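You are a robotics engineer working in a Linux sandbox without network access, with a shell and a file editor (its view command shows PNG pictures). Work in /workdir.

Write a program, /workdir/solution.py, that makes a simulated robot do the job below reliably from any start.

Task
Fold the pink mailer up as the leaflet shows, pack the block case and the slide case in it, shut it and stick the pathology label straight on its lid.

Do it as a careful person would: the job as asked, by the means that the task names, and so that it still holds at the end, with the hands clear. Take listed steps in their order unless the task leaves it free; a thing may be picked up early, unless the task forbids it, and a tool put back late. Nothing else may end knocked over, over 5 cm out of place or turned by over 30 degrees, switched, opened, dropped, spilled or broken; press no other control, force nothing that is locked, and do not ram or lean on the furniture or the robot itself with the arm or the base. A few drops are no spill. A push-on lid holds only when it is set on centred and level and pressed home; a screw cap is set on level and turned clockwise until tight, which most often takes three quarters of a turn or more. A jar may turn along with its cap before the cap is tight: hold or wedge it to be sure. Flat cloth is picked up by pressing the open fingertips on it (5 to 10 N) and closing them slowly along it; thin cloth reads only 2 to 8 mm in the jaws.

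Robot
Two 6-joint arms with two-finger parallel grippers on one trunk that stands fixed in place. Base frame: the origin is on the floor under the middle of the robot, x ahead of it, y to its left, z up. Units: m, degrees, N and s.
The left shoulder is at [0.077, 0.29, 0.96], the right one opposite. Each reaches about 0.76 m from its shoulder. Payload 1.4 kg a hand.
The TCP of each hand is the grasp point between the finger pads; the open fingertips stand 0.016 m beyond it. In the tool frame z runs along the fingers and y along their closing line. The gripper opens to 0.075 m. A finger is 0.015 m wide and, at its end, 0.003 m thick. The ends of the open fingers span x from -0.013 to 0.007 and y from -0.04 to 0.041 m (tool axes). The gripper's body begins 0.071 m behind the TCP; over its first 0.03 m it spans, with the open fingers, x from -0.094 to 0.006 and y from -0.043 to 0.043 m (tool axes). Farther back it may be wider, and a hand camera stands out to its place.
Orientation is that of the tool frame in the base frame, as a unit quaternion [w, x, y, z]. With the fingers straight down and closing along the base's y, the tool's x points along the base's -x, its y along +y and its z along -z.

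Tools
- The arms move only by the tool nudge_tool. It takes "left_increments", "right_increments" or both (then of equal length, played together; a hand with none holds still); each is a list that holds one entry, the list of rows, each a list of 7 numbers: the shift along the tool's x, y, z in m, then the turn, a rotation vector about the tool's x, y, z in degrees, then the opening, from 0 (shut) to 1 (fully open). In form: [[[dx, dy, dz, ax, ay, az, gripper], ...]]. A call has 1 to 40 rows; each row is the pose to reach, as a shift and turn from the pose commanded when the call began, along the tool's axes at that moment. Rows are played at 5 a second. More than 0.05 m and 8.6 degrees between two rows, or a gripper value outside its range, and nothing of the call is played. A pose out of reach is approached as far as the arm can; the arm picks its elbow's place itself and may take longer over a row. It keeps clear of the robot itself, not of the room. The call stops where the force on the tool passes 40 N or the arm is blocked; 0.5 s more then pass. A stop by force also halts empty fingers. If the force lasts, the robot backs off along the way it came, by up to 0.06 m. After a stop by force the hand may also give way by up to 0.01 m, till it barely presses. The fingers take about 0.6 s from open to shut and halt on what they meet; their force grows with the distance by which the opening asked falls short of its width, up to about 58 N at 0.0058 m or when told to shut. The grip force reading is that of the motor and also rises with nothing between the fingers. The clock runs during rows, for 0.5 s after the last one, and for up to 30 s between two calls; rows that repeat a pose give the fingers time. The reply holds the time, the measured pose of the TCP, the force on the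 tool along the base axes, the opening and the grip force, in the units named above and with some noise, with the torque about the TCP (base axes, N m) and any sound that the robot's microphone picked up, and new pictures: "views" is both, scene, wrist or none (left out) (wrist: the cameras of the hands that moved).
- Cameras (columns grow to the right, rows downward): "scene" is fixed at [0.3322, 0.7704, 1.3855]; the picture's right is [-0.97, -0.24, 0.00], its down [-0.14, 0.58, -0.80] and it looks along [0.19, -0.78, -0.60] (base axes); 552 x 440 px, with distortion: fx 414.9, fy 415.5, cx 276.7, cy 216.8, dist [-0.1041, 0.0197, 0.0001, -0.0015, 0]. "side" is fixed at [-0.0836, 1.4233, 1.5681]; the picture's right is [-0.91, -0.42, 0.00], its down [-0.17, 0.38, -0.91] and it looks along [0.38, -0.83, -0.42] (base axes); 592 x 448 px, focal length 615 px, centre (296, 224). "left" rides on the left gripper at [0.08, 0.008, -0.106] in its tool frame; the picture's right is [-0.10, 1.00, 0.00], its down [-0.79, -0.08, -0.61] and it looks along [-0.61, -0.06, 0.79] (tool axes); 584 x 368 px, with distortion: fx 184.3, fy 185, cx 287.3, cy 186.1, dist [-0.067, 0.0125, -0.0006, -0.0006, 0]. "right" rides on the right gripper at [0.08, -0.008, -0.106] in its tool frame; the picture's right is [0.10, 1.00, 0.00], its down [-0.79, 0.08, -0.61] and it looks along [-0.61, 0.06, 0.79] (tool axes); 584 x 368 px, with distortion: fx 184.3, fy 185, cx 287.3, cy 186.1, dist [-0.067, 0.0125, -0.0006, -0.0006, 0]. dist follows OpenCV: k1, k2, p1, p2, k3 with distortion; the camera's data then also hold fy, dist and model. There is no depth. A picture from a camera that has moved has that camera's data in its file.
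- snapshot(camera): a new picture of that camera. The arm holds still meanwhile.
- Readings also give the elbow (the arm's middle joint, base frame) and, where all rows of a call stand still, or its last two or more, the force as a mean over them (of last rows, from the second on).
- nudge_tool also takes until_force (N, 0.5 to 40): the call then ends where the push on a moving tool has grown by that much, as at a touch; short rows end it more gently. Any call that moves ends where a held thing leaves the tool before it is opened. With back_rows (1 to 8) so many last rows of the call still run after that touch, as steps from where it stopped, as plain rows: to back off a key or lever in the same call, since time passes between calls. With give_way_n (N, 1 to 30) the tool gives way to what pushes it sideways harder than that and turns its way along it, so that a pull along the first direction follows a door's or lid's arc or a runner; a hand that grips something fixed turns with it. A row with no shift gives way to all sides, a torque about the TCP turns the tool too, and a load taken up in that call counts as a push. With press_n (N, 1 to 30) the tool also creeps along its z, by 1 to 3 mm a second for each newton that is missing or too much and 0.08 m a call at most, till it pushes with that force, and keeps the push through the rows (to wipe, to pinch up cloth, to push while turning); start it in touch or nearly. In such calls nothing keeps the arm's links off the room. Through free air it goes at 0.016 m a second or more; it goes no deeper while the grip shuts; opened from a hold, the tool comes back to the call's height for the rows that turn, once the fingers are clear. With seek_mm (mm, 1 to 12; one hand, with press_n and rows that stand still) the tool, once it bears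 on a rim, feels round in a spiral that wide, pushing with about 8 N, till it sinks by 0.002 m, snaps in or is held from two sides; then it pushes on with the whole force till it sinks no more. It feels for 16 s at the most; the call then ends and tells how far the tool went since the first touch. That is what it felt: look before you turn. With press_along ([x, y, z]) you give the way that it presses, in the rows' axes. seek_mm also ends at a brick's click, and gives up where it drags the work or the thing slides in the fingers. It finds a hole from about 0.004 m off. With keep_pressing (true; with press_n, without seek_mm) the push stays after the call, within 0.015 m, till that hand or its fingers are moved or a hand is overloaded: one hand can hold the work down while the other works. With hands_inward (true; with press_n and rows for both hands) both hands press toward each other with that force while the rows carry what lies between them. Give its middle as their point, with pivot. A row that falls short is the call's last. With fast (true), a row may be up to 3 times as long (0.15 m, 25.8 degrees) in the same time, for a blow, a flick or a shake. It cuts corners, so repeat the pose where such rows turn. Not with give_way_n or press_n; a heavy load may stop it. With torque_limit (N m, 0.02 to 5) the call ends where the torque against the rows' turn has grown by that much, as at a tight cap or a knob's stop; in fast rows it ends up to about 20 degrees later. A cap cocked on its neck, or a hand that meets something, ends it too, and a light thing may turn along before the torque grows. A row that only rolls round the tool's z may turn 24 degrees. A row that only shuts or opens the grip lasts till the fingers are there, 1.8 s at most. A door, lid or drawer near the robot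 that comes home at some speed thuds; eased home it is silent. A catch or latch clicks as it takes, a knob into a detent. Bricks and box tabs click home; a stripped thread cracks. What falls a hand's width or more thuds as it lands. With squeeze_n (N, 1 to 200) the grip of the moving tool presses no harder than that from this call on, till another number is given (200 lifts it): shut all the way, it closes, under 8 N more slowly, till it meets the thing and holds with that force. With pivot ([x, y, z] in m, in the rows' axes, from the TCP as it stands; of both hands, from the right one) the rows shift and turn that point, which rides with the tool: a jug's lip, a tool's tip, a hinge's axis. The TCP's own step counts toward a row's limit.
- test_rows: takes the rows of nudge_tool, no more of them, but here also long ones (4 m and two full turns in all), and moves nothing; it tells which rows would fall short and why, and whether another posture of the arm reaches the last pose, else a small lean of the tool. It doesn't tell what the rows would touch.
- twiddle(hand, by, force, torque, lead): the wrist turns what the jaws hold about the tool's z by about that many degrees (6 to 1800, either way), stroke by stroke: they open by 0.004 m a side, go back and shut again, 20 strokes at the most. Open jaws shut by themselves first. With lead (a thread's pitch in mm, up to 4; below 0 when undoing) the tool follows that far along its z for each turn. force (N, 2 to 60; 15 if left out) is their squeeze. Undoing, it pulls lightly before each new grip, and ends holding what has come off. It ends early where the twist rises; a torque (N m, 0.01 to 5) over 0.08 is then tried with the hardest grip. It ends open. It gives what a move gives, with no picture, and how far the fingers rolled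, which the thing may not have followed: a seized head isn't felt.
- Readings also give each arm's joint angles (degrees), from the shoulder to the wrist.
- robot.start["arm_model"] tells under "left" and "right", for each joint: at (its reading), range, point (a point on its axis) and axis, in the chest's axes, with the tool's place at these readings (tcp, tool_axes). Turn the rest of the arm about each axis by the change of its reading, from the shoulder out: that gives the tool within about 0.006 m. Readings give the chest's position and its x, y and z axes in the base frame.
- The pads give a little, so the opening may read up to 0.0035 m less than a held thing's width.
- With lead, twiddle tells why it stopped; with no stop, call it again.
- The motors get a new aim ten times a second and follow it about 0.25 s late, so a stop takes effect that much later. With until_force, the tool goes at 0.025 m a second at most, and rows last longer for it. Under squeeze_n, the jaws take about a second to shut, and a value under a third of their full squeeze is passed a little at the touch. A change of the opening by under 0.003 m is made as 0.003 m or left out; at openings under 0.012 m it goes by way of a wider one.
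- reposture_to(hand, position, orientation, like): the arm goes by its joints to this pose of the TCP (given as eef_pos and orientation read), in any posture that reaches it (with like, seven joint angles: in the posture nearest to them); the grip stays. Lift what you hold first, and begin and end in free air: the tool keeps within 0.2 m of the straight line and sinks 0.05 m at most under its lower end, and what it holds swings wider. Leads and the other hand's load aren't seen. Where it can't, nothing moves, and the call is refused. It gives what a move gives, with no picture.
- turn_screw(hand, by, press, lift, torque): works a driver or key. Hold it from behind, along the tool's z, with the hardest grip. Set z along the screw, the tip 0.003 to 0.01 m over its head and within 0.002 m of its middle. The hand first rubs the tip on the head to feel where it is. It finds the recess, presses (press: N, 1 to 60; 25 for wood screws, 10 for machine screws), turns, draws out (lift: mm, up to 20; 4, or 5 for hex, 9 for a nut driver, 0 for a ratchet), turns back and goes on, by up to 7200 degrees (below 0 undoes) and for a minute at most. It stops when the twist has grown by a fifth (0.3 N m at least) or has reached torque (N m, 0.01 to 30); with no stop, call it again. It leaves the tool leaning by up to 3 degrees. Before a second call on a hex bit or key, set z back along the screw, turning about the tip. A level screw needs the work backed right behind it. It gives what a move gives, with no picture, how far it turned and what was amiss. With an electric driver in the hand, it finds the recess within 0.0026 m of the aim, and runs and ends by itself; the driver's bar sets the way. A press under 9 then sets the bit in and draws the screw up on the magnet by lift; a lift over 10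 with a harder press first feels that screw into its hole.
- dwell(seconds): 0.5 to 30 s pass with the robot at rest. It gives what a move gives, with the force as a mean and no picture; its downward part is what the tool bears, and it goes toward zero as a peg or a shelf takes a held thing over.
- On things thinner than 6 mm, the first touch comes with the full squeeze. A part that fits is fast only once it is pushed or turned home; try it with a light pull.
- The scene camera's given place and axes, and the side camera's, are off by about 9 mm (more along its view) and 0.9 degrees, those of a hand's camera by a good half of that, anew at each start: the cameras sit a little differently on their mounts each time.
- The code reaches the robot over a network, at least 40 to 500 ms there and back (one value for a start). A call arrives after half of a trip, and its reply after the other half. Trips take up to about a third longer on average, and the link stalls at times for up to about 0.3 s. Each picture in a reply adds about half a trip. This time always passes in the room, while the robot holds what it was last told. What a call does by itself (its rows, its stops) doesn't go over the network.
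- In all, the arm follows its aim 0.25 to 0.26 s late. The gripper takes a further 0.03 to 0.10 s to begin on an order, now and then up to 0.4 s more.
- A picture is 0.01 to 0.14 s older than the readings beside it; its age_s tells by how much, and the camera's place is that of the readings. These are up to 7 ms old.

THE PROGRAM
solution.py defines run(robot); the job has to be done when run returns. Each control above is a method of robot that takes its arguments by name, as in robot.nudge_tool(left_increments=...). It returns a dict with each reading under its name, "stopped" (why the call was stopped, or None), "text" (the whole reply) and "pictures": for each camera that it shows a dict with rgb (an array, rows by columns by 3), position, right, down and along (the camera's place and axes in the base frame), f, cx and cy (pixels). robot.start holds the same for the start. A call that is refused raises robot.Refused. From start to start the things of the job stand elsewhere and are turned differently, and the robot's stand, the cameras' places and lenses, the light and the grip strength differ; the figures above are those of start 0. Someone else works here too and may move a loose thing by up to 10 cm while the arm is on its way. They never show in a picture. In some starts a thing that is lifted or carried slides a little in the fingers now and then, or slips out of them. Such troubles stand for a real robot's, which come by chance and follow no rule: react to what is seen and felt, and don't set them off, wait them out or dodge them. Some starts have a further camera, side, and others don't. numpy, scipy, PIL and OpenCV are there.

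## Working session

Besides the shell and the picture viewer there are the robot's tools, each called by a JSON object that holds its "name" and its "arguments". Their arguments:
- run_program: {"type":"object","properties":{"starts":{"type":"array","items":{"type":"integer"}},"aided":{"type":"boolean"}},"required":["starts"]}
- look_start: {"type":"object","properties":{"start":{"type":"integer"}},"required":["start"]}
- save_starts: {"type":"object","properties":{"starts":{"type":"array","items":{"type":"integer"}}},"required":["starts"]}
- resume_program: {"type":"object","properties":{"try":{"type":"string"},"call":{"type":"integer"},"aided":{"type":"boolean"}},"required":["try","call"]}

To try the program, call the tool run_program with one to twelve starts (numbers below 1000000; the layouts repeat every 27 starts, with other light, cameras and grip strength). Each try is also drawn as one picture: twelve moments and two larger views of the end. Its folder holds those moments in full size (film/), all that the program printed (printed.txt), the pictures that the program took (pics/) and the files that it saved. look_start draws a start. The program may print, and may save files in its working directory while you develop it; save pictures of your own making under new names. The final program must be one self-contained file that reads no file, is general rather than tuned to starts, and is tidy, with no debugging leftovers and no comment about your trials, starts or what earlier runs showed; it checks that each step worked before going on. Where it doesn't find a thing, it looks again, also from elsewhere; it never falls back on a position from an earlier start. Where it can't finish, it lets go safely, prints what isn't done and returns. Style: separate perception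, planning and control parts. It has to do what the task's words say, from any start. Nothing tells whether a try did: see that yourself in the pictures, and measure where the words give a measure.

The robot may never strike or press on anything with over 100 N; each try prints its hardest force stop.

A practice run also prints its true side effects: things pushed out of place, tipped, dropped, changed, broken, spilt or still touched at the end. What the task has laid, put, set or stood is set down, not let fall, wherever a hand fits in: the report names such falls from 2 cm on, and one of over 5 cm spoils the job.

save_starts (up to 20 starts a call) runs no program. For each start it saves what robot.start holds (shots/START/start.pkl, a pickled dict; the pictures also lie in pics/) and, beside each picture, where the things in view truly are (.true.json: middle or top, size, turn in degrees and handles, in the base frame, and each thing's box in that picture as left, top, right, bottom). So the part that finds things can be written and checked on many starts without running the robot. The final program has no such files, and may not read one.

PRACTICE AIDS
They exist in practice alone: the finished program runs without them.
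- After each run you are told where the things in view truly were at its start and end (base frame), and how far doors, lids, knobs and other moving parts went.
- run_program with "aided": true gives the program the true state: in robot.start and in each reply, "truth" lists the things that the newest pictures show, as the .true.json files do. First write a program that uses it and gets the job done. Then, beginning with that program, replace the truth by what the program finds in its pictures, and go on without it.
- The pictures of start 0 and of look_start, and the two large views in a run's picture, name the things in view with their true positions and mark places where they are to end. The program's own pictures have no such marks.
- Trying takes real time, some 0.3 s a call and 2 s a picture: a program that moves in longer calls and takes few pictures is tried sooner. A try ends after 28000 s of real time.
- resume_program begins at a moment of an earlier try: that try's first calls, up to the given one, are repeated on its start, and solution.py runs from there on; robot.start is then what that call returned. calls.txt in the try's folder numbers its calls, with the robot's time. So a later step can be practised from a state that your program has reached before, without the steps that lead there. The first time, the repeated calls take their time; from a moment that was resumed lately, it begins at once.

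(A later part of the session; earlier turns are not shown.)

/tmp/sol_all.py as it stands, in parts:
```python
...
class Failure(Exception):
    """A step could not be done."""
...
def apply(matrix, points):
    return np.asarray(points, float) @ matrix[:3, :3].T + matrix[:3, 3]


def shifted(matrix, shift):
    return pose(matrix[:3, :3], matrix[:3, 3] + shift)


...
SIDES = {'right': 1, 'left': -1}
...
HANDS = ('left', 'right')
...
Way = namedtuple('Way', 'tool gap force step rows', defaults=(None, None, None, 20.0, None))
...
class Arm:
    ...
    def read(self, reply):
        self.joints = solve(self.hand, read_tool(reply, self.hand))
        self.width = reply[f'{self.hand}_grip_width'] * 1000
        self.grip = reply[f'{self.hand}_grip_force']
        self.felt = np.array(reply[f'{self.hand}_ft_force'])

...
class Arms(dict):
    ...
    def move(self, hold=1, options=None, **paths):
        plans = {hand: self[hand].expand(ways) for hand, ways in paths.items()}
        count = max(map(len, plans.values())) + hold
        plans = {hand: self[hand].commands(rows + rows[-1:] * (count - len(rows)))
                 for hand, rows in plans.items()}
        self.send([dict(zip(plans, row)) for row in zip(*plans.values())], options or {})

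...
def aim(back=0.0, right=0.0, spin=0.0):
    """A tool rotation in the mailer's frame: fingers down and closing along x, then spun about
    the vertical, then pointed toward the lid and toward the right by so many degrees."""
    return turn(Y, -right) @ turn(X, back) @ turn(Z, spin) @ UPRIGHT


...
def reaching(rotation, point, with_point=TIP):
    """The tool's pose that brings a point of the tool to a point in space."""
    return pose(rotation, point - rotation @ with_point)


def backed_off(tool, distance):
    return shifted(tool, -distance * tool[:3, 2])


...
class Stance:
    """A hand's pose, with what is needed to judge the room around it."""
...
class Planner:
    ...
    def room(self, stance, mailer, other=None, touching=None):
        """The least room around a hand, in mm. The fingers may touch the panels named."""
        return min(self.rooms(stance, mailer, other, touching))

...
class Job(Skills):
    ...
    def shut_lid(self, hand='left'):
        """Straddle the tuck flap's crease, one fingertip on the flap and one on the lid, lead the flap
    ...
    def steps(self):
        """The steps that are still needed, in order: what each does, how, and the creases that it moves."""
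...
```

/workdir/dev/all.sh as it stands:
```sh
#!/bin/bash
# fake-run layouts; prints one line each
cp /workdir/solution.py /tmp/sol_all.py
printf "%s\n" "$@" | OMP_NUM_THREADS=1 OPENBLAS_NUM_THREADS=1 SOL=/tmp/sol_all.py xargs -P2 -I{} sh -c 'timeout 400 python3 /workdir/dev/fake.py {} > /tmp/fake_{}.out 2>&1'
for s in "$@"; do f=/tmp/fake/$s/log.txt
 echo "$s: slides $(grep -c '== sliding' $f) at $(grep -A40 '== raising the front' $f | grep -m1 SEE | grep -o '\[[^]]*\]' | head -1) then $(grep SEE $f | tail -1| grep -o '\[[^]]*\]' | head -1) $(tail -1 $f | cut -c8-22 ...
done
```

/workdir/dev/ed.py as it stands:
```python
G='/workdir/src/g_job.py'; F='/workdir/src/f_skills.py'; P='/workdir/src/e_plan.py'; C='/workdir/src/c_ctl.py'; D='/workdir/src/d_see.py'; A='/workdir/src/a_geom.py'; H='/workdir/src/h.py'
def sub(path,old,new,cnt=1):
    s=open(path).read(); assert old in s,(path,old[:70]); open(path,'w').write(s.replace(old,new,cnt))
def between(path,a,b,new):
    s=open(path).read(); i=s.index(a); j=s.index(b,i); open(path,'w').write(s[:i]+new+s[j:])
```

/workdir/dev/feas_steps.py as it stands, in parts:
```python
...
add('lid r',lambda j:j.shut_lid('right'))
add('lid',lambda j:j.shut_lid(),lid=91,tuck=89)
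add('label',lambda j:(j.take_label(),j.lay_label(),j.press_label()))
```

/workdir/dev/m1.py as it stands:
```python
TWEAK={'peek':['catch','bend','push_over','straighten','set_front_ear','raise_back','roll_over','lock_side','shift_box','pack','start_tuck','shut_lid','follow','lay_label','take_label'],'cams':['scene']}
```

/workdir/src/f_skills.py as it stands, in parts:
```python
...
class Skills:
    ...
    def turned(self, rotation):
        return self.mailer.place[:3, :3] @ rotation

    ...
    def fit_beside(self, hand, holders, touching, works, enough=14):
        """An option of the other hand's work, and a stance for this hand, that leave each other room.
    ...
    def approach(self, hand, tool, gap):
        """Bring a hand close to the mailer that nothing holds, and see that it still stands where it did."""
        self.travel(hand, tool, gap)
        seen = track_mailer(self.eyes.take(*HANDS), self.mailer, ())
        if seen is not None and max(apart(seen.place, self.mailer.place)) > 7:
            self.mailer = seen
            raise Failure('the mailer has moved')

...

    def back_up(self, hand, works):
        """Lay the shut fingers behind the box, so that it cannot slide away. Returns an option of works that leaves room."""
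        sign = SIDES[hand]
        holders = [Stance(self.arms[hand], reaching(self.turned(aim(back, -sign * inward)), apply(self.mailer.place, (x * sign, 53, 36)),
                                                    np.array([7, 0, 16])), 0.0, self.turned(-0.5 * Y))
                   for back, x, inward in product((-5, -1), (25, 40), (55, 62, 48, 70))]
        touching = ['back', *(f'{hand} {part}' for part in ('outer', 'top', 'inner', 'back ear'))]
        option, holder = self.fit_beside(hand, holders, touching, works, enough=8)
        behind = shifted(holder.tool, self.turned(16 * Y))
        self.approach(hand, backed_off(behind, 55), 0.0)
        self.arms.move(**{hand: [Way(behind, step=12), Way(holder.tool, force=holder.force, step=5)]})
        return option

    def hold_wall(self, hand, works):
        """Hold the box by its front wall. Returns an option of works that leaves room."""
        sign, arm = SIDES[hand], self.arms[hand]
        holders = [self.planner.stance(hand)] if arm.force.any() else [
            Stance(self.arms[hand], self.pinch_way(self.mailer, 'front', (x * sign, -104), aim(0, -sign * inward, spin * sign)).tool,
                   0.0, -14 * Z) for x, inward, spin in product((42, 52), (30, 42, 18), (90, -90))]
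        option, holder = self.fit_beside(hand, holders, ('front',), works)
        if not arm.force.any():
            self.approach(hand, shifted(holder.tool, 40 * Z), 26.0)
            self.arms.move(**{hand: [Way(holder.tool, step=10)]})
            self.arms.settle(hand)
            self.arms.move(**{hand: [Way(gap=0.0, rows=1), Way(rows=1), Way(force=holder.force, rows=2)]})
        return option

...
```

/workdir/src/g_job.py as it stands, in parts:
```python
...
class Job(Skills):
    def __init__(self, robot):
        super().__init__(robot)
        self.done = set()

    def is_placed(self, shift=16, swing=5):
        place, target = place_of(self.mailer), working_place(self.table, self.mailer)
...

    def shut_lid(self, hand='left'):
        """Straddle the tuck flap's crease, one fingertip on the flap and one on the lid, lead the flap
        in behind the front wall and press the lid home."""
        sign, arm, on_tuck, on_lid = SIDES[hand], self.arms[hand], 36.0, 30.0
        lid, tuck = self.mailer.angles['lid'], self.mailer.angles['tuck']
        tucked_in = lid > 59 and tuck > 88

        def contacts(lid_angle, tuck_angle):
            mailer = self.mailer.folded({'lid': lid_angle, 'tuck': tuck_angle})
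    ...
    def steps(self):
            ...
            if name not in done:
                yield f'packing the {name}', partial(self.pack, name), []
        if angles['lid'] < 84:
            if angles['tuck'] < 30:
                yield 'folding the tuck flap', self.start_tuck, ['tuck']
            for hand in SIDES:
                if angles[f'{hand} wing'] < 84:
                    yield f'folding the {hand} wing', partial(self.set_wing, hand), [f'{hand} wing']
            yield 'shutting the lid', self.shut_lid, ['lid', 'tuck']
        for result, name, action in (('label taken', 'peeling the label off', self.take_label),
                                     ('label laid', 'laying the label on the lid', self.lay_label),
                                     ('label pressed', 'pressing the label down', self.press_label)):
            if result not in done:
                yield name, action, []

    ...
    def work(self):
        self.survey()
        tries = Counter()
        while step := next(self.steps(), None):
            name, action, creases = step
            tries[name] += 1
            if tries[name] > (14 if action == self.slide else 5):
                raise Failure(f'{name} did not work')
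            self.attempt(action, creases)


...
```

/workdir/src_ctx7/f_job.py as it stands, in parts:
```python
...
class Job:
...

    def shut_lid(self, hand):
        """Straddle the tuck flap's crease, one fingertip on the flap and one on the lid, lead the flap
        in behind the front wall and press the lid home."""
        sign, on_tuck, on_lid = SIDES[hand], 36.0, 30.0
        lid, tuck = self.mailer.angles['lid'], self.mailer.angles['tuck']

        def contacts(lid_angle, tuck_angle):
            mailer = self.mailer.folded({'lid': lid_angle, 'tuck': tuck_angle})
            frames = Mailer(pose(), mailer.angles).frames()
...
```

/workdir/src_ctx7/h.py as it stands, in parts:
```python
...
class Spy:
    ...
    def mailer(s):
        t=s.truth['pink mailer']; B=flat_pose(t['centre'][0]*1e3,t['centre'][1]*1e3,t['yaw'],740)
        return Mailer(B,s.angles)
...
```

```bash
cd /workdir && python3 - <<'E'
exec(open('dev/ed.py').read())
between(F,"    def back_up(self, hand, works):","    def hold_wall(",'''    def back_up(self, hand, works):
        """Lay the shut fingers behind the box, so that it cannot slide away. Returns an option of works that leaves room."""
        sign, arm = SIDES[hand], self.arms[hand]

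        def behind(tool, distance):
            return backed_off(shifted(tool, self.turned(16 * Y)), distance)

        tools = [reaching(self.turned(aim(back, -sign * inward)), apply(self.mailer.place, (x * sign, 53, 36)), np.array([7, 0, 16]))
                 for back, x, inward in product((-5, -1), (25, 40), (55, 62, 48, 70))]
        holders = [Stance(arm, tool, 0.0, self.turned(-0.5 * Y)) for tool in tools
                   if all(self.planner.room(Stance(arm, behind(tool, distance)), self.mailer) > 2 for distance in (0, 55))]
        touching = ['back', *(f'{hand} {part}' for part in ('outer', 'top', 'inner', 'back ear'))]
        option, holder = self.fit_beside(hand, holders, touching, works, enough=8)
        self.approach(hand, behind(holder.tool, 55), 0.0)
        self.arms.move(**{hand: [Way(behind(holder.tool, 0), step=12), Way(holder.tool, force=holder.force, step=5)]})
        return option

''')
sub(G,"    def shut_lid(self, hand='left'):","    def shut_lid(self, hand):")
sub(G,"yield 'shutting the lid', self.shut_lid, ['lid', 'tuck']","yield 'shutting the lid', partial(self.shut_lid, HANDS[self.tries['shutting the lid'] % 2]), ['lid', 'tuck']")
sub(G,"        self.done = set()\n","        self.done = set()\n        self.tries = Counter()\n")
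sub(G,"""        tries = Counter()
        while step := next(self.steps(), None):
            name, action, creases = step
            tries[name] += 1
            if tries[name] > (14 if action == self.slide else 5):
                raise Failure(f'{name} did not work')
""","""        while step := next(self.steps(), None):
            name, action, creases = step
            self.tries[name] += 1
            if self.tries[name] > (14 if action == self.slide else 6):
                raise Failure(f'{name} did not work')
""")
E
grep -n "^HANDS\|^SIDES" src/*.py
sed -i "s/lambda j:j.shut_lid(),/lambda j:j.shut_lid('left'),/" dev/feas_steps.py;  XS='390 410 430 450' YS='-10 20 45 70 100' python3 dev/feas.py ' lid' 'lid r' | tail -2; ./mk dev/m1.py; dev/all.sh 2 7 3 19;  grep 'choose.*back_up' /tmp/fake/{2,7,3,19}/log.txt | cut -c1-200
```

```text
src/a_geom.py:116:SIDES = {'right': 1, 'left': -1}
src/b_kin.py:5:HANDS = ('left', 'right')
               x390                | x410                | x430                | x450                 y [-10, 20, 45, 70, 100]
lid r           11  11  11  11  11 |  11  11  11  11   8 |  11  11  11   8   - |  11   8   -   -   -
2: slides 2 at [413.0 175.0 -90.0] then [410.0 70.0 -90.0] call 431 780s M   1  FAILURE there is no room for the hands choose<fit_beside<back_up; 0!
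7: slides 2 at [413.0 165.0 -90.0] then [410.0 50.0 -90.0] call 434 785s M   1  FAILURE there is no room for the hands choose<fit_beside<back_up; 0!
3: slides 2 at [413.0 185.0 -90.0] then [410.0 55.0 -90.0] call 427 797s M   0!
19: slides 2 at [413.0 125.0 -90.0] then [410.0 20.0 -90.0] call 426 785s M   0!
/tmp/fake/2/log.txt: FAILURE there is no room for the hands choose<fit_beside<back_up
/tmp/fake/2/log.txt:   choose 11 fit_beside<back_up<shut_lid 64 [45] [ 54. 210.  20.  50.  18.  25.  11. 188. 168.]
/tmp/fake/7/log.txt: FAILURE there is no room for the hands choose<fit_beside<back_up
/tmp/fake/7/log.txt:   choose 11 fit_beside<back_up<shut_lid 64 [45] [ 54. 209.  20.  50.  18.  25.  11. 193. 173.]
/tmp/fake/3/log.txt:   choose 11 fit_beside<back_up<shut_lid 8 [25] [ 63. 209.  20.  50.  18.  25.  11.  42.  69.]
/tmp/fake/19/log.txt:   choose 2 fit_beside<back_up<shut_lid 8 [25] [123. 209.  20.   7.  48.   2.   5.  25.  14.]
```

```bash
cd /workdir && time dev/all.sh 1 4 5 6 8 9 10 11 12 13 14 15 16 17 18 20 21 22 23 24 25 26 | cut -c1-260
```

```text
1: slides 2 at [433.0 45.0 -90.0] then [433.0 45.0 -90.0] call 434 806s M   0!
4: slides 3 at [413.0 70.0 -90.0] then [410.0 20.0 -90.0] call 435 811s M   0!
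5: slides 1 at [413.0 45.0 -90.0] then [413.0 45.0 -90.0] call 419 780s M   0!
6: slides 1 at [413.0 45.0 -90.0] then [413.0 45.0 -90.0] call 419 779s M   0!
8: slides 3 at [413.0 155.0 -90.0] then [410.0 20.0 -90.0] call 432 806s M   0!
9: slides 3 at [418.0 105.0 -90.0] then [415.0 20.0 -90.0] call 437 825s M   0!
10: slides 2 at [413.0 45.0 -90.0] then [413.0 45.0 -90.0] call 426 797s M   0!
11: slides 2 at [413.0 140.0 -90.0] then [410.0 20.0 -90.0] call 428 789s M   0!
12: slides 2 at [418.0 85.0 -90.0] then [410.0 20.0 -90.0] call 428 796s M   0!
13: slides 1 at [423.0 45.0 -90.0] then [423.0 45.0 -90.0] call 419 784s M   0!
14: slides 2 at [413.0 65.0 -90.0] then [410.0 20.0 -90.0] call 430 804s M   0!
15: slides 4 at [413.0 70.0 -90.0] then [410.0 20.0 -90.0] call 442 824s M   0!
16: slides 4 at [413.0 105.0 -90.0] then [410.0 20.0 -90.0] call 442 828s M   0!
17: slides 3 at [413.0 45.0 -90.0] then [413.0 45.0 -90.0] call 429 805s M   0!
18: slides 3 at [413.0 160.0 -90.0] then [410.0 30.0 -90.0] call 432 801s M   0!
20: slides 2 at [413.0 70.0 -90.0] then [410.0 20.0 -90.0] call 430 798s M   0!
21: slides 2 at [413.0 70.0 -90.0] then [410.0 20.0 -90.0] call 430 799s M   0!
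22: slides 2 at [413.0 65.0 -90.0] then [410.0 20.0 -90.0] call 430 800s M   0!
23: slides 1 at [413.0 60.0 -90.0] then [413.0 60.0 -90.0] call 419 785s M   0!
24: slides 3 at [418.0 120.0 -90.0] then [410.0 20.0 -90.0] call 432 800s M   0!
25: slides 2 at [413.0 95.0 -90.0] then [410.0 20.0 -90.0] call 428 796s M   0!
26: slides 3 at [443.0 55.0 -90.0] then [443.0 55.0 -90.0] call 435 798s M   0!
real	4m29.348s
user	8m38.143s
sys	0m6.822s
```

{"name": "run_program", "arguments": {"starts": [0,1,2,4,8,17], "aided": true}}

```text
start 0: the program ran to its end; ended at 262 s after 131 calls; force stops 0; side effects: none; picture: runs/069_start0/film.png
truly, at the start (base frame, m): pink mailer middle [0.431, 0.192, 0.741], turned -110.0 degrees; block case middle [0.547, -0.183, 0.758], turned -102.0 degrees; pink mailer inside top [0.434, 0.191, 0.743], turned -110.0 degrees; slide case middle [0.477, -0.168, 0.757], turned -102.0 degrees; pathology label middle [0.646, -0.204, 0.823], turned -102.0 degrees; pink mailer right front ear middle [0.318, 0.125, 0.741], turned to -0.0 degrees (shut 90.0, open 0.0); pink mailer front wall middle [0.353, 0.221, 0.741], turned to 0.0 degrees (shut 90.0, open 0.0); pink mailer right outer wall middle [0.39, 0.085, 0.741], turned to -0.0 degrees (shut 90.0, open 0.0); pink mailer right wall top middle [0.378, 0.052, 0.741], turned to -0.0 degrees (shut 90.0, open 0.0); pink mailer right inner wall middle [0.366, 0.02, 0.741], turned to -0.0 degrees (shut 90.0, open 0.0); pink mailer right back ear middle [0.471, 0.068, 0.741], turned to 0.0 degrees (shut 90.0, open 0.0); pink mailer left front ear middle [0.39, 0.317, 0.741], turned to -0.0 degrees (shut 90.0, open 0.0); pink mailer back wall middle [0.509,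 0.163, 0.741], turned to -0.0 degrees (shut 90.0, open 0.0); pink mailer left outer wall middle [0.471, 0.3, 0.741], turned to -0.0 degrees (shut 90.0, open 0.0); pink mailer right lid wing middle [0.551, 0.046, 0.741], turned to 0.0 degrees (shut 90.0, open 0.0); pink mailer left wall top middle [0.483, 0.333, 0.741], turned to -0.0 degrees (shut 90.0, open 0.0)
truly, at the end (base frame, m): pink mailer middle [0.413, 0.139, 0.742], turned -91.0 degrees; block case middle [0.547, -0.183, 0.758], turned -102.0 degrees; pink mailer inside top [0.417, 0.139, 0.743], turned -91.0 degrees; slide case middle [0.477, -0.168, 0.757], turned -102.0 degrees; pathology label middle [0.646, -0.204, 0.823], turned -102.0 degrees; pink mailer left front ear middle [0.334, 0.239, 0.755], turned to 36.5 degrees (shut 90.0, open 0.0); pink mailer left inner wall middle [0.418, 0.323, 0.742], turned to 0.0 degrees (shut 90.0, open 0.0); pink mailer left wall top middle [0.417, 0.289, 0.742], turned to -0.0 degrees (shut 90.0, open 0.0); pink mailer left outer wall middle [0.416, 0.254, 0.742], turned to 0.0 degrees (shut 90.0, open 0.0); pink mailer front wall middle [0.33, 0.141, 0.742], turned to 0.0 degrees (shut 90.0, open 0.0); pink mailer left back ear middle [0.497, 0.24, 0.742], turned to 0.0 degrees (shut 90.0, open 0.0); pink mailer back wall middle [0.496, 0.137, 0.742], turned to -0.0 degrees (shut 90.0, open 0.0); pink mailer left lid wing middle [0.579, 0.23, 0.742], turned to 0.0 degrees (shut 90.0, open 0.0); pink mailer right front ear middle [0.329, 0.039, 0.742], turned to 0.0 degrees (shut 90.0, open 0.0); pink mailer right inner wall middle [0.408, -0.044, 0.742], turned to 0.0 degrees (shut 90.0, open 0.0); dispatch board middle [0.596, -0.193, 0.744], turned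 -102.0 degrees
truly, parts that move: pink mailer right front ear turns from 90 (shut) to 0 (open) degrees: -0 at the start, -0 to -0 on the way, 0 at the end; pink mailer front wall turns from 90 (shut) to 0 (open) degrees: 0 at the start, 0 to 0.2 on the way, 0 at the end; pink mailer right outer wall turns from 90 (shut) to 0 (open) degrees: -0 at the start, -0 to -0 on the way, 0 at the end; pink mailer right wall top turns from 90 (shut) to 0 (open) degrees: -0 at the start, -0 to -0 on the way, -0 at the end; pink mailer right inner wall turns from 90 (shut) to 0 (open) degrees: -0 at the start, -0 to -0 on the way, 0 at the end; pink mailer right back ear turns from 90 (shut) to 0 (open) degrees: 0 at the start, 0 to 0 on the way, 0 at the end; pink mailer left front ear turns from 90 (shut) to 0 (open) degrees: -0 at the start, -0 to 66.2 on the way, 36.5 at the end; pink mailer back wall turns from 90 (shut) to 0 (open) degrees: -0 at the start, -0 to -0 on the way, -0 at the end
Stopped: bending a front ear up did not work. Not done: bending a front ear up, bending the front wall up, folding the front wall, folding the left front ear, bending the left back ear up, folding the left back ear, folding the right front ear, bending the right back ear up, folding the right back ear, making the back and right walls, making the left wall, packing the block case, packing the slide case, folding the tuck flap, folding the right wing, folding the left wing, shutting the lid, peeling the label off, laying the label on the lid, pressing the label down.

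start 1: the program ran to its end; ended at 537 s after 286 calls; force stops 0; side effects: none; picture: runs/069_start1/film.png
truly, at the start (base frame, m): pink mailer middle [0.478, 0.057, 0.741], turned -112.0 degrees; block case middle [0.638, -0.224, 0.758], turned -95.0 degrees; pink mailer inside top [0.482, 0.055, 0.743], turned -112.0 degrees; slide case middle [0.566, -0.217, 0.757], turned -95.0 degrees; pathology label middle [0.738, -0.233, 0.823], turned -95.0 degrees; pink mailer right front ear middle [0.364, -0.007, 0.741], turned to -0.0 degrees (shut 90.0, open 0.0); pink mailer front wall middle [0.402, 0.088, 0.741], turned to 0.0 degrees (shut 90.0, open 0.0); pink mailer right inner wall middle [0.409, -0.113, 0.741], turned to -0.0 degrees (shut 90.0, open 0.0); pink mailer right wall top middle [0.422, -0.082, 0.741], turned to -0.0 degrees (shut 90.0, open 0.0); pink mailer left front ear middle [0.442, 0.182, 0.741], turned to -0.0 degrees (shut 90.0, open 0.0); pink mailer right outer wall middle [0.435, -0.05, 0.741], turned to -0.0 degrees (shut 90.0, open 0.0); pink mailer right back ear middle [0.515, -0.069, 0.741], turned to 0.0 degrees (shut 90.0, open 0.0); pink mailer left outer wall middle [0.522, 0.163, 0.741], turned to -0.0 degrees (shut 90.0, open 0.0); pink mailer back wall middle [0.555, 0.025, 0.741], turned to -0.0 degrees (shut 90.0, open 0.0); pink mailer left wall top middle [0.535, 0.195, 0.741], turned to -0.0 degrees (shut 90.0, open 0.0); pink mailer right lid wing middle [0.594, -0.094, 0.741], turned to 0.0 degrees (shut 90.0, open 0.0)
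truly, at the end (base frame, m): pink mailer middle [0.455, 0.051, 0.742], turned -92.0 degrees; block case middle [0.638, -0.224, 0.758], turned -95.0 degrees; pink mailer inside top [0.459, 0.051, 0.743], turned -92.0 degrees; slide case middle [0.566, -0.217, 0.757], turned -95.0 degrees; pathology label middle [0.738, -0.233, 0.823], turned -95.0 degrees; pink mailer left inner wall middle [0.459, 0.235, 0.742], turned to 0.0 degrees (shut 90.0, open 0.0); pink mailer left wall top middle [0.459, 0.201, 0.742], turned to -0.0 degrees (shut 90.0, open 0.0); pink mailer left front ear middle [0.426, 0.131, 0.773], turned to 93.0 degrees (shut 90.0, open 0.0); pink mailer left outer wall middle [0.458, 0.166, 0.742], turned to 0.0 degrees (shut 90.0, open 0.0); pink mailer right inner wall middle [0.45, -0.133, 0.742], turned to 0.0 degrees (shut 90.0, open 0.0); pink mailer right wall top middle [0.451, -0.099, 0.742], turned to -0.0 degrees (shut 90.0, open 0.0); pink mailer front wall middle [0.401, 0.052, 0.773], turned to 85.9 degrees (shut 90.0, open 0.0); pink mailer right front ear middle [0.394, -0.05, 0.771], turned to -10.5 degrees (shut 90.0, open 0.0); pink mailer left back ear middle [0.539, 0.151, 0.742], turned to 0.0 degrees (shut 90.0, open 0.0); pink mailer right outer wall middle [0.451, -0.064, 0.742], turned to 0.2 degrees (shut 90.0, open 0.0); pink mailer left lid wing middle [0.621, 0.142, 0.742], turned to 0.0 degrees (shut 90.0, open 0.0)
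truly, parts that move: pink mailer right front ear turns from 90 (shut) to 0 (open) degrees: -0 at the start, -24.1 to -0 on the way, -10.5 at the end; pink mailer front wall turns from 90 (shut) to 0 (open) degrees: 0 at the start, 0 to 145.1 on the way, 85.9 at the end; pink mailer right inner wall turns from 90 (shut) to 0 (open) degrees: -0 at the start, -0 to -0 on the way, 0 at the end; pink mailer right wall top turns from 90 (shut) to 0 (open) degrees: -0 at the start, -0 to -0 on the way, -0 at the end; pink mailer left front ear turns from 90 (shut) to 0 (open) degrees: -0 at the start, -25.5 to 157.8 on the way, 93 at the end; pink mailer right outer wall turns from 90 (shut) to 0 (open) degrees: -0 at the start, -0 to 0.2 on the way, 0.2 at the end; pink mailer right back ear turns from 90 (shut) to 0 (open) degrees: 0 at the start, 0 to 0.2 on the way, 0.2 at the end; pink mailer left outer wall turns from 90 (shut) to 0 (open) degrees: -0 at the start, -0.8 to 0.1 on the way, 0 at the end
Stopped: bending the left back ear up did not work. Not done: bending the left back ear up, folding the left back ear, folding the right front ear, bending the right back ear up, folding the right back ear, making the back and right walls, making the left wall, packing the block case, packing the slide case, folding the tuck flap, folding the right wing, folding the left wing, shutting the lid, peeling the label off, laying the label on the lid, pressing the label down.

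start 2: the program ran to its end; ended at 532 s after 245 calls; force stops 0; side effects: none; picture: runs/069_start2/film.png
truly, at the start (base frame, m): pink mailer middle [0.404, 0.277, 0.741], turned -104.0 degrees; block case middle [0.47, -0.11, 0.758], turned -90.0 degrees; pink mailer inside top [0.408, 0.277, 0.743], turned -104.0 degrees; slide case middle [0.398, -0.11, 0.757], turned -90.0 degrees; pathology label middle [0.571, -0.11, 0.823], turned -90.0 degrees; pink mailer right front ear middle [0.3, 0.198, 0.741], turned to -0.0 degrees (shut 90.0, open 0.0); pink mailer right wall top middle [0.368, 0.132, 0.741], turned to -0.0 degrees (shut 90.0, open 0.0); pink mailer right outer wall middle [0.377, 0.166, 0.741], turned to -0.0 degrees (shut 90.0, open 0.0); pink mailer right inner wall middle [0.36, 0.099, 0.741], turned to -0.0 degrees (shut 90.0, open 0.0); pink mailer front wall middle [0.324, 0.297, 0.741], turned to 0.0 degrees (shut 90.0, open 0.0); pink mailer right back ear middle [0.459, 0.158, 0.741], turned to 0.0 degrees (shut 90.0, open 0.0); pink mailer back wall middle [0.485, 0.257, 0.741], turned to -0.0 degrees (shut 90.0, open 0.0); pink mailer left front ear middle [0.35, 0.397, 0.741], turned to -0.0 degrees (shut 90.0, open 0.0); pink mailer right lid wing middle [0.541, 0.146, 0.741], turned to 0.0 degrees (shut 90.0, open 0.0); pink mailer left outer wall middle [0.432, 0.389, 0.741], turned to -0.0 degrees (shut 90.0, open 0.0); pink mailer lid middle [0.564, 0.238, 0.741], turned to -0.0 degrees (shut 90.0, open 0.0)
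truly, at the end (base frame, m): pink mailer middle [0.407, 0.21, 0.742], turned -93.0 degrees; block case middle [0.47, -0.11, 0.758], turned -90.0 degrees; pink mailer inside top [0.411, 0.21, 0.743], turned -93.0 degrees; slide case middle [0.398, -0.11, 0.757], turned -90.0 degrees; pathology label middle [0.571, -0.11, 0.823], turned -90.0 degrees; pink mailer left front ear middle [0.378, 0.29, 0.774], turned to 92.8 degrees (shut 90.0, open 0.0); pink mailer front wall middle [0.352, 0.212, 0.772], turned to 83.8 degrees (shut 90.0, open 0.0); pink mailer left outer wall middle [0.412, 0.325, 0.742], turned to 0.0 degrees (shut 90.0, open 0.0); pink mailer left wall top middle [0.414, 0.359, 0.742], turned to -0.0 degrees (shut 90.0, open 0.0); pink mailer left inner wall middle [0.415, 0.393, 0.742], turned to 0.0 degrees (shut 90.0, open 0.0); pink mailer left back ear middle [0.493, 0.303, 0.757], turned to 41.8 degrees (shut 90.0, open 0.0); pink mailer right front ear middle [0.343, 0.111, 0.771], turned to -11.9 degrees (shut 90.0, open 0.0); pink mailer back wall middle [0.49, 0.206, 0.742], turned to 0.0 degrees (shut 90.0, open 0.0); pink mailer right outer wall middle [0.402, 0.095, 0.742], turned to 0.4 degrees (shut 90.0, open 0.0); pink mailer left lid wing middle [0.576, 0.297, 0.742], turned to 0.0 degrees (shut 90.0, open 0.0); pink mailer right wall top middle [0.4, 0.06, 0.742], turned to -0.0 degrees (shut 90.0, open 0.0)
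truly, parts that move: pink mailer right front ear turns from 90 (shut) to 0 (open) degrees: -0 at the start, -26.6 to -0 on the way, -11.9 at the end; pink mailer right wall top turns from 90 (shut) to 0 (open) degrees: -0 at the start, -0 to -0 on the way, -0 at the end; pink mailer right outer wall turns from 90 (shut) to 0 (open) degrees: -0 at the start, -0 to 0.6 on the way, 0.4 at the end; pink mailer right inner wall turns from 90 (shut) to 0 (open) degrees: -0 at the start, -0 to -0 on the way, 0 at the end; pink mailer front wall turns from 90 (shut) to 0 (open) degrees: 0 at the start, 0 to 146 on the way, 83.8 at the end; pink mailer right back ear turns from 90 (shut) to 0 (open) degrees: 0 at the start, 0 to 0.6 on the way, 0.5 at the end; pink mailer back wall turns from 90 (shut) to 0 (open) degrees: -0 at the start, -0 to -0 on the way, 0 at the end; pink mailer left front ear turns from 90 (shut) to 0 (open) degrees: -0 at the start, -27.1 to 157.3 on the way, 92.8 at the end
Stopped: bending the left back ear up did not work. Not done: bending the left back ear up, folding the left back ear, folding the right front ear, bending the right back ear up, folding the right back ear, making the back and right walls, making the left wall, packing the block case, packing the slide case, folding the tuck flap, folding the right wing, folding the left wing, shutting the lid, peeling the label off, laying the label on the lid, pressing the label down.

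start 4: the program ran to its end; ended at 479 s after 264 calls; force stops 0; side effects: none; picture: runs/069_start4/film.png
truly, at the start (base frame, m): pink mailer middle [0.402, 0.119, 0.741], turned 5.0 degrees; block case middle [0.466, -0.225, 0.758], turned -89.0 degrees; pink mailer inside top [0.402, 0.123, 0.743], turned 5.0 degrees; slide case middle [0.394, -0.226, 0.757], turned -89.0 degrees; pathology label middle [0.566, -0.223, 0.823], turned -89.0 degrees; pink mailer left outer wall middle [0.287, 0.108, 0.741], turned to -0.0 degrees (shut 90.0, open 0.0); pink mailer left wall top middle [0.253, 0.105, 0.741], turned to -0.0 degrees (shut 90.0, open 0.0); pink mailer left front ear middle [0.307, 0.028, 0.741], turned to -0.0 degrees (shut 90.0, open 0.0); pink mailer left inner wall middle [0.219, 0.102, 0.741], turned to -0.0 degrees (shut 90.0, open 0.0); pink mailer left back ear middle [0.292, 0.191, 0.741], turned to 0.0 degrees (shut 90.0, open 0.0); pink mailer front wall middle [0.41, 0.036, 0.741], turned to 0.0 degrees (shut 90.0, open 0.0); pink mailer back wall middle [0.394, 0.202, 0.741], turned to -0.0 degrees (shut 90.0, open 0.0); pink mailer left lid wing middle [0.292, 0.274, 0.741], turned to 0.0 degrees (shut 90.0, open 0.0); pink mailer lid middle [0.387, 0.283, 0.741], turned to -0.0 degrees (shut 90.0, open 0.0); pink mailer right front ear middle [0.512, 0.047, 0.741], turned to -0.0 degrees (shut 90.0, open 0.0); pink mailer right outer wall middle [0.516, 0.129, 0.741], turned to -0.0 degrees (shut 90.0, open 0.0)
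truly, at the end (base frame, m): pink mailer middle [0.405, 0.094, 0.741], turned -88.0 degrees; block case middle [0.466, -0.225, 0.758], turned -89.0 degrees; pink mailer inside top [0.409, 0.095, 0.743], turned -88.0 degrees; slide case middle [0.394, -0.226, 0.757], turned -89.0 degrees; pathology label middle [0.566, -0.223, 0.823], turned -89.0 degrees; pink mailer left inner wall middle [0.397, 0.278, 0.742], turned to 0.0 degrees (shut 90.0, open 0.0); pink mailer left wall top middle [0.399, 0.244, 0.742], turned to -0.0 degrees (shut 90.0, open 0.0); pink mailer left front ear middle [0.37, 0.171, 0.773], turned to 93.5 degrees (shut 90.0, open 0.0); pink mailer left outer wall middle [0.4, 0.209, 0.742], turned to 0.1 degrees (shut 90.0, open 0.0); pink mailer front wall middle [0.351, 0.092, 0.773], turned to 85.0 degrees (shut 90.0, open 0.0); pink mailer left back ear middle [0.482, 0.2, 0.742], turned to 0.0 degrees (shut 90.0, open 0.0); dispatch board middle [0.516, -0.224, 0.744], turned -89.0 degrees; pink mailer right inner wall middle [0.413, -0.089, 0.742], turned to -0.0 degrees (shut 90.0, open 0.0); pink mailer right wall top middle [0.412, -0.055, 0.742], turned to 0.0 degrees (shut 90.0, open 0.0); pink mailer left lid wing middle [0.565, 0.197, 0.742], turned to 0.0 degrees (shut 90.0, open 0.0); label feeder middle [0.607, -0.222, 0.785], turned -89.0 degrees
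truly, parts that move: pink mailer left outer wall turns from 90 (shut) to 0 (open) degrees: -0 at the start, -0 to 0.1 on the way, 0.1 at the end; pink mailer left wall top turns from 90 (shut) to 0 (open) degrees: -0 at the start, -0 to -0 on the way, -0 at the end; pink mailer left front ear turns from 90 (shut) to 0 (open) degrees: -0 at the start, -24.7 to 159 on the way, 93.5 at the end; pink mailer left inner wall turns from 90 (shut) to 0 (open) degrees: -0 at the start, -0 to -0 on the way, 0 at the end; pink mailer left back ear turns from 90 (shut) to 0 (open) degrees: 0 at the start, 0 to 0.6 on the way, 0 at the end; pink mailer front wall turns from 90 (shut) to 0 (open) degrees: 0 at the start, 0 to 144.3 on the way, 85 at the end; pink mailer back wall turns from 90 (shut) to 0 (open) degrees: -0 at the start, -0 to -0 on the way, 0 at the end; pink mailer left lid wing turns from 90 (shut) to 0 (open) degrees: 0 at the start, 0 to 0 on the way, 0 at the end
Stopped: bending the left back ear up did not work. Not done: bending the left back ear up, folding the left back ear, folding the right front ear, bending the right back ear up, folding the right back ear, making the back and right walls, making the left wall, packing the block case, packing the slide case, folding the tuck flap, folding the right wing, folding the left wing, shutting the lid, peeling the label off, laying the label on the lid, pressing the label down.

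start 8: the program ran to its end; ended at 293 s after 158 calls; force stops 0; side effects: none; picture: runs/069_start8/film.png
truly, at the start (base frame, m): pink mailer middle [0.486, 0.223, 0.741], turned 144.0 degrees; block case middle [0.52, -0.16, 0.758], turned -90.0 degrees; pink mailer inside top [0.484, 0.22, 0.743], turned 144.0 degrees; slide case middle [0.448, -0.16, 0.757], turned -90.0 degrees; pathology label middle [0.621, -0.16, 0.823], turned -90.0 degrees; pink mailer right back ear middle [0.355, 0.218, 0.741], turned to 0.0 degrees (shut 90.0, open 0.0); pink mailer right lid wing middle [0.312, 0.147, 0.741], turned to 0.0 degrees (shut 90.0, open 0.0); pink mailer right outer wall middle [0.393, 0.291, 0.741], turned to -0.0 degrees (shut 90.0, open 0.0); pink mailer back wall middle [0.437, 0.156, 0.741], turned to -0.0 degrees (shut 90.0, open 0.0); pink mailer right wall top middle [0.365, 0.312, 0.741], turned to -0.0 degrees (shut 90.0, open 0.0); pink mailer lid middle [0.389, 0.09, 0.741], turned to -0.0 degrees (shut 90.0, open 0.0); pink mailer right inner wall middle [0.338, 0.332, 0.741], turned to -0.0 degrees (shut 90.0, open 0.0); pink mailer tuck flap middle [0.343, 0.028, 0.741], turned to -0.0 degrees (shut 90.0, open 0.0); pink mailer right front ear middle [0.452, 0.349, 0.741], turned to -0.0 degrees (shut 90.0, open 0.0); pink mailer left back ear middle [0.52, 0.097, 0.741], turned to 0.0 degrees (shut 90.0, open 0.0); pink mailer left lid wing middle [0.465, 0.034, 0.741], turned to 0.0 degrees (shut 90.0, open 0.0)
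truly, at the end (base frame, m): pink mailer middle [0.415, 0.147, 0.742], turned -92.0 degrees; block case middle [0.52, -0.16, 0.758], turned -90.0 degrees; pink mailer inside top [0.419, 0.146, 0.743], turned -92.0 degrees; slide case middle [0.448, -0.16, 0.757], turned -90.0 degrees; pathology label middle [0.621, -0.16, 0.823], turned -90.0 degrees; pink mailer left front ear middle [0.337, 0.248, 0.755], turned to 36.5 degrees (shut 90.0, open 0.0); pink mailer left inner wall middle [0.422, 0.33, 0.742], turned to 0.0 degrees (shut 90.0, open 0.0); pink mailer left wall top middle [0.421, 0.296, 0.742], turned to -0.0 degrees (shut 90.0, open 0.0); pink mailer left outer wall middle [0.42, 0.261, 0.742], turned to 0.0 degrees (shut 90.0, open 0.0); pink mailer front wall middle [0.332, 0.15, 0.742], turned to 0.0 degrees (shut 90.0, open 0.0); pink mailer left back ear middle [0.5, 0.246, 0.742], turned to 0.0 degrees (shut 90.0, open 0.0); pink mailer back wall middle [0.498, 0.143, 0.742], turned to -0.0 degrees (shut 90.0, open 0.0); pink mailer left lid wing middle [0.583, 0.235, 0.742], turned to 0.0 degrees (shut 90.0, open 0.0); pink mailer right front ear middle [0.329, 0.048, 0.742], turned to 0.0 degrees (shut 90.0, open 0.0); dispatch board middle [0.57, -0.16, 0.744], turned -90.0 degrees; pink mailer right inner wall middle [0.407, -0.037, 0.742], turned to 0.0 degrees (shut 90.0, open 0.0)
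truly, parts that move: pink mailer right back ear turns from 90 (shut) to 0 (open) degrees: 0 at the start, 0 to 0 on the way, 0 at the end; pink mailer right lid wing turns from 90 (shut) to 0 (open) degrees: 0 at the start, 0 to 0 on the way, 0 at the end; pink mailer right outer wall turns from 90 (shut) to 0 (open) degrees: -0 at the start, -0 to -0 on the way, 0 at the end; pink mailer back wall turns from 90 (shut) to 0 (open) degrees: -0 at the start, -0 to -0 on the way, -0 at the end; pink mailer right wall top turns from 90 (shut) to 0 (open) degrees: -0 at the start, -0 to -0 on the way, -0 at the end; pink mailer lid turns from 90 (shut) to 0 (open) degrees: -0 at the start, -0 to -0 on the way, -0 at the end; pink mailer right inner wall turns from 90 (shut) to 0 (open) degrees: -0 at the start, -0 to -0 on the way, 0 at the end; pink mailer tuck flap turns from 90 (shut) to 0 (open) degrees: -0 at the start, -0 to 0.1 on the way, 0.1 at the end
Stopped: bending a front ear up did not work. Not done: bending a front ear up, bending the front wall up, folding the front wall, folding the left front ear, bending the left back ear up, folding the left back ear, folding the right front ear, bending the right back ear up, folding the right back ear, making the back and right walls, making the left wall, packing the block case, packing the slide case, folding the tuck flap, folding the right wing, folding the left wing, shutting the lid, peeling the label off, laying the label on the lid, pressing the label down.

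start 17: the program ran to its end; ended at 792 s after 358 calls; force stops 0; side effects: none; picture: runs/069_start17/film.png
truly, at the start (base frame, m): pink mailer middle [0.415, -0.028, 0.741], turned 53.0 degrees; block case middle [0.54, -0.28, 0.758], turned -88.0 degrees; pink mailer inside top [0.412, -0.026, 0.743], turned 53.0 degrees; slide case middle [0.468, -0.281, 0.757], turned -88.0 degrees; pathology label middle [0.641, -0.277, 0.823], turned -88.0 degrees; pink mailer lid middle [0.284, 0.072, 0.741], turned to -0.0 degrees (shut 90.0, open 0.0); pink mailer left lid wing middle [0.227, -0.004, 0.741], turned to 0.0 degrees (shut 90.0, open 0.0); pink mailer tuck flap middle [0.223, 0.119, 0.741], turned to -0.0 degrees (shut 90.0, open 0.0); pink mailer back wall middle [0.349, 0.022, 0.741], turned to -0.0 degrees (shut 90.0, open 0.0); pink mailer left inner wall middle [0.303, -0.174, 0.741], turned to -0.0 degrees (shut 90.0, open 0.0); pink mailer left back ear middle [0.288, -0.06, 0.741], turned to 0.0 degrees (shut 90.0, open 0.0); pink mailer left wall top middle [0.324, -0.147, 0.741], turned to -0.0 degrees (shut 90.0, open 0.0); pink mailer right lid wing middle [0.342, 0.147, 0.741], turned to 0.0 degrees (shut 90.0, open 0.0); pink mailer left front ear middle [0.417, -0.159, 0.741], turned to -0.0 degrees (shut 90.0, open 0.0); pink mailer left outer wall middle [0.345, -0.12, 0.741], turned to -0.0 degrees (shut 90.0, open 0.0); pink mailer right back ear middle [0.412, 0.103, 0.741], turned to 0.0 degrees (shut 90.0, open 0.0)
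truly, at the end (base frame, m): pink mailer middle [0.424, 0.043, 0.742], turned -87.0 degrees; block case middle [0.54, -0.28, 0.758], turned -88.0 degrees; pink mailer inside top [0.428, 0.043, 0.743], turned -87.0 degrees; slide case middle [0.468, -0.281, 0.757], turned -88.0 degrees; pathology label middle [0.641, -0.277, 0.823], turned -88.0 degrees; pink mailer left inner wall middle [0.415, 0.227, 0.742], turned to 0.0 degrees (shut 90.0, open 0.0); pink mailer left wall top middle [0.416, 0.193, 0.742], turned to -0.1 degrees (shut 90.0, open 0.0); pink mailer left front ear middle [0.388, 0.12, 0.774], turned to 92.2 degrees (shut 90.0, open 0.0); pink mailer left outer wall middle [0.418, 0.158, 0.742], turned to 0.5 degrees (shut 90.0, open 0.0); pink mailer right inner wall middle [0.434, -0.14, 0.742], turned to 0.0 degrees (shut 90.0, open 0.0); pink mailer right wall top middle [0.432, -0.107, 0.742], turned to -0.0 degrees (shut 90.0, open 0.0); pink mailer left back ear middle [0.502, 0.124, 0.764], turned to 98.9 degrees (shut 90.0, open 0.0); dispatch board middle [0.59, -0.278, 0.744], turned -88.0 degrees; pink mailer front wall middle [0.37, 0.04, 0.773], turned to 84.7 degrees (shut 90.0, open 0.0); pink mailer right outer wall middle [0.43, -0.072, 0.742], turned to 0.2 degrees (shut 90.0, open 0.0); pink mailer right front ear middle [0.397, -0.037, 0.774], turned to 92.5 degrees (shut 90.0, open 0.0)
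truly, parts that move: pink mailer lid turns from 90 (shut) to 0 (open) degrees: -0 at the start, -0 to -0 on the way, -0 at the end; pink mailer left lid wing turns from 90 (shut) to 0 (open) degrees: 0 at the start, 0 to 0.4 on the way, 0.4 at the end; pink mailer tuck flap turns from 90 (shut) to 0 (open) degrees: -0 at the start, -0 to -0 on the way, -0 at the end; pink mailer back wall turns from 90 (shut) to 0 (open) degrees: -0 at the start, -0 to -0 on the way, 0 at the end; pink mailer left inner wall turns from 90 (shut) to 0 (open) degrees: -0 at the start, -0 to 0.1 on the way, 0 at the end; pink mailer left back ear turns from 90 (shut) to 0 (open) degrees: 0 at the start, 0 to 168.7 on the way, 98.9 at the end; pink mailer left wall top turns from 90 (shut) to 0 (open) degrees: -0 at the start, -0.1 to 0.2 on the way, -0.1 at the end; pink mailer right lid wing turns from 90 (shut) to 0 (open) degrees: 0 at the start, 0 to 0.2 on the way, 0.2 at the end
Stopped: bending the right back ear up did not work. Not done: bending the right back ear up, folding the right back ear, making the back and right walls, making the left wall, packing the block case, packing the slide case, folding the tuck flap, folding the right wing, folding the left wing, shutting the lid, peeling the label off, laying the label on the lid, pressing the label down.
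```

```bash
cd /workdir && grep -n "" runs/069_start0/log.txt | sed -n '/bending a front/,$p' | head -62 | cut -c1-210
```

```text
56:== bending a front ear up | call 58 126s
57:   choose 20 fit_beside<hold_down<hold_floor 1 [] [110. 115.  20.  50.  47.  40.  33. 127. 121. 141. 147.]
58:   59 travel<approach R[25 22 17] e[0.3 -2.0 -3.7] F[2 -3 0] w0.0 g45
59: SEE#12 0.87 0s [412.2 139.9 -92.1] moved[-0.3 -1.0 0.0]-0.2 
60:   true M(413 140 2|-92 t0)  | err [0.1 -0.8 -3.5]-0.1  
61:   62 hold_down<hold_floor R[34 19 -11] e[9.4 -5.4 -13.7] F[-0 -1 30] w0.0 g44
62:   64 travel<catch L[-114 -79 5] e[-0.5 -3.5 0.3] F[-2 -1 8] w42.1 || M(413 140|-92 t0)
63:   66 catch<start_ear L[-104 -77 7] e[10.2 -0.9 2.5] F[-6 -1 0] w42.6 || 
64:   68 catch<start_ear L[-92 -76 38] e[3.4 -0.5 -0.4] F[-4 -1 1] w42.4 || LFE=42
65:   69 rise<start_ear L[-113 -75 42] e[1.2 1.3 -1.4] F[0 -1 -1] w42.1
66:   70 travel<visit L[-95 -52 110] e[-1.3 0.1 0.1] F[0 0 0] w42.1
67: SEE#13 0.46 2s [414.8 140.1 -91.9] moved[-0.5 1.6 0.0]0.0 LFE=-10
68:   true M(413 140 1|-92 t0) LFE=17 | err [-0.1 1.8 -3.5]0.1 !! LFE=-28
69:== bending a front ear up | call 72 159s
70:   choose 20 fit_beside<hold_down<hold_floor 1 [] [107. 116.  20.  50.  47.  40.  33. 128. 121. 142. 148.]
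71:   73 hold_down<hold_floor R[34 16 -11] e[8.7 -6.1 -13.9] F[1 -1 30] w0.0 g45
72:   75 travel<catch L[-115 -82 5] e[-1.1 -5.8 0.4] F[0 -2 8] w42.1 || LFE=17
73:   77 catch<start_ear L[-93 -73 11] e[20.6 3.4 6.1] F[-2 -1 0] w42.4 || LFE=31
74:   79 catch<start_ear L[-75 -67 37] e[20.7 9.2 -1.6] F[-1 1 -2] w42.1 || LFE=65
75:   80 rise<start_ear L[-112 -77 45] e[2.1 -0.6 0.8] F[-1 -0 -0] w42.1
76:   81 travel<visit L[-94 -54 110] e[-0.1 -1.7 -0.3] F[0 1 -0] w42.1
77: SEE#14 0.46 1s [414.9 140.3 -91.9] moved[-0.3 0.1 0.0]0.0 LFE=-11
78:   true M(413 140 1|-92 t0) LFE=32 | err [-0.4 1.9 -3.5]0.1 !! LFE=-43
79:== bending a front ear up | call 83 177s
80:   choose 20 fit_beside<hold_down<hold_floor 1 [] [106. 116.  20.  50.  47.  40.  33. 128. 122. 142. 148.]
81:   84 hold_down<hold_floor R[34 16 -11] e[8.6 -6.1 -13.9] F[1 0 30] w0.0 g45
82:   86 travel<catch L[-115 -80 5] e[-1.5 -3.8 0.1] F[-1 -1 8] w42.1 || LFE=20
83:   88 catch<start_ear L[-88 -71 11] e[25.3 4.6 6.6] F[-0 -1 -1] w42.1 || LFE=38
84:   90 catch<start_ear L[-74 -66 38] e[20.9 9.5 -0.8] F[-0 1 -2] w42.1 || LFE=66
85:   91 rise<start_ear L[-111 -75 43] e[2.5 1.3 -0.8] F[0 -1 -1] w42.1
86:   92 travel<visit L[-93 -52 111] e[0.2 -0.5 0.6] F[1 2 -0] w42.1
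87: SEE#15 0.47 1s [414.4 140.4 -91.9] moved[-0.0 -0.6 0.0]-0.0 LFE=-12
88:   true M(413 140 1|-92 t0) LFE=34 | err [-0.4 1.3 -3.5]0.1 !! LFE=-46
89:== bending a front ear up | call 94 195s
90:   choose 20 fit_beside<hold_down<hold_floor 1 [] [107. 116.  20.  50.  47.  40.  33. 128. 122. 142. 148.]
91:   95 hold_down<hold_floor R[34 17 -11] e[8.5 -6.1 -14.0] F[1 1 30] w0.0 g44
92:   97 travel<catch L[-115 -79 4] e[-1.0 -3.0 -0.1] F[0 -0 7] w42.1 || LFE=21
93:   99 catch<start_ear L[-86 -71 10] e[27.5 5.5 5.5] F[-1 -0 0] w42.1 || LFE=39
94:   101 catch<start_ear L[-74 -67 37] e[21.7 9.1 -1.7] F[-1 -0 -1] w42.1 || LFE=66
95:   102 rise<start_ear L[-112 -75 43] e[1.6 0.9 -0.7] F[0 0 -0] w42.1
96:   103 travel<visit L[-95 -51 110] e[-0.8 0.8 -0.1] F[1 1 -0] w42.1
97: SEE#16 0.48 1s [414.6 140.3 -91.9] moved[0.0 0.2 0.0]-0.0 LFE=-11
98:   true M(413 140 1|-92 t0) LFE=35 | err [-0.4 1.6 -3.5]0.1 !! LFE=-46
99:== bending a front ear up | call 105 213s
100:   choose 20 fit_beside<hold_down<hold_floor 1 [] [107. 116.  20.  50.  47.  40.  33. 128. 122. 142. 148.]
101:   106 hold_down<hold_floor R[34 17 -11] e[8.5 -6.1 -14.0] F[2 0 30] w0.0 g44
102:   108 travel<catch L[-114 -78 5] e[-0.6 -2.3 0.2] F[-1 1 7] w42.1 || LFE=22
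103:   110 catch<start_ear L[-87 -74 10] e[26.3 2.3 5.7] F[-1 -1 0] w42.1 || LFE=38
104:   112 catch<start_ear L[-74 -66 37] e[21.1 9.4 -1.4] F[-1 -1 -2] w42.1 || LFE=66
105:   113 rise<start_ear L[-112 -75 43] e[1.8 1.4 -1.1] F[1 0 -1] w42.1
106:   114 travel<visit L[-94 -53 111] e[-0.1 -1.2 1.1] F[-0 1 1] w42.1
107: SEE#17 0.48 1s [414.1 140.3 -91.9] moved[0.0 -0.5 0.0]0.0 LFE=-13
108:   true M(413 140 1|-92 t0) LFE=36 | err [-0.4 1.1 -3.5]0.1 !! LFE=-49
109:== bending a front ear up | call 116 231s
110:   choose 20 fit_beside<hold_down<hold_floor 1 [] [108. 115.  20.  50.  47.  40.  33. 128. 121. 142. 148.]
111:   117 hold_down<hold_floor R[34 17 -11] e[8.4 -6.1 -14.0] F[1 0 29] w0.0 g45
112:   119 travel<catch L[-113 -79 5] e[0.6 -3.0 0.1] F[0 -0 8] w42.1 || LFE=23
113:   121 catch<start_ear L[-87 -72 11] e[26.8 4.4 6.1] F[-1 -0 -0] w42.1 || LFE=39
114:   123 catch<start_ear L[-73 -67 37] e[21.8 9.1 -1.7] F[-1 0 -2] w42.1 || LFE=66
115:   124 rise<start_ear L[-111 -74 42] e[2.7 1.7 -1.3] F[-0 -0 -1] w42.1
116:   125 travel<visit L[-94 -51 110] e[-0.3 0.8 0.1] F[1 2 0] w42.1
117: SEE#18 0.49 1s [414.6 140.2 -91.9] moved[0.1 0.5 0.0]0.1 LFE=-11
```

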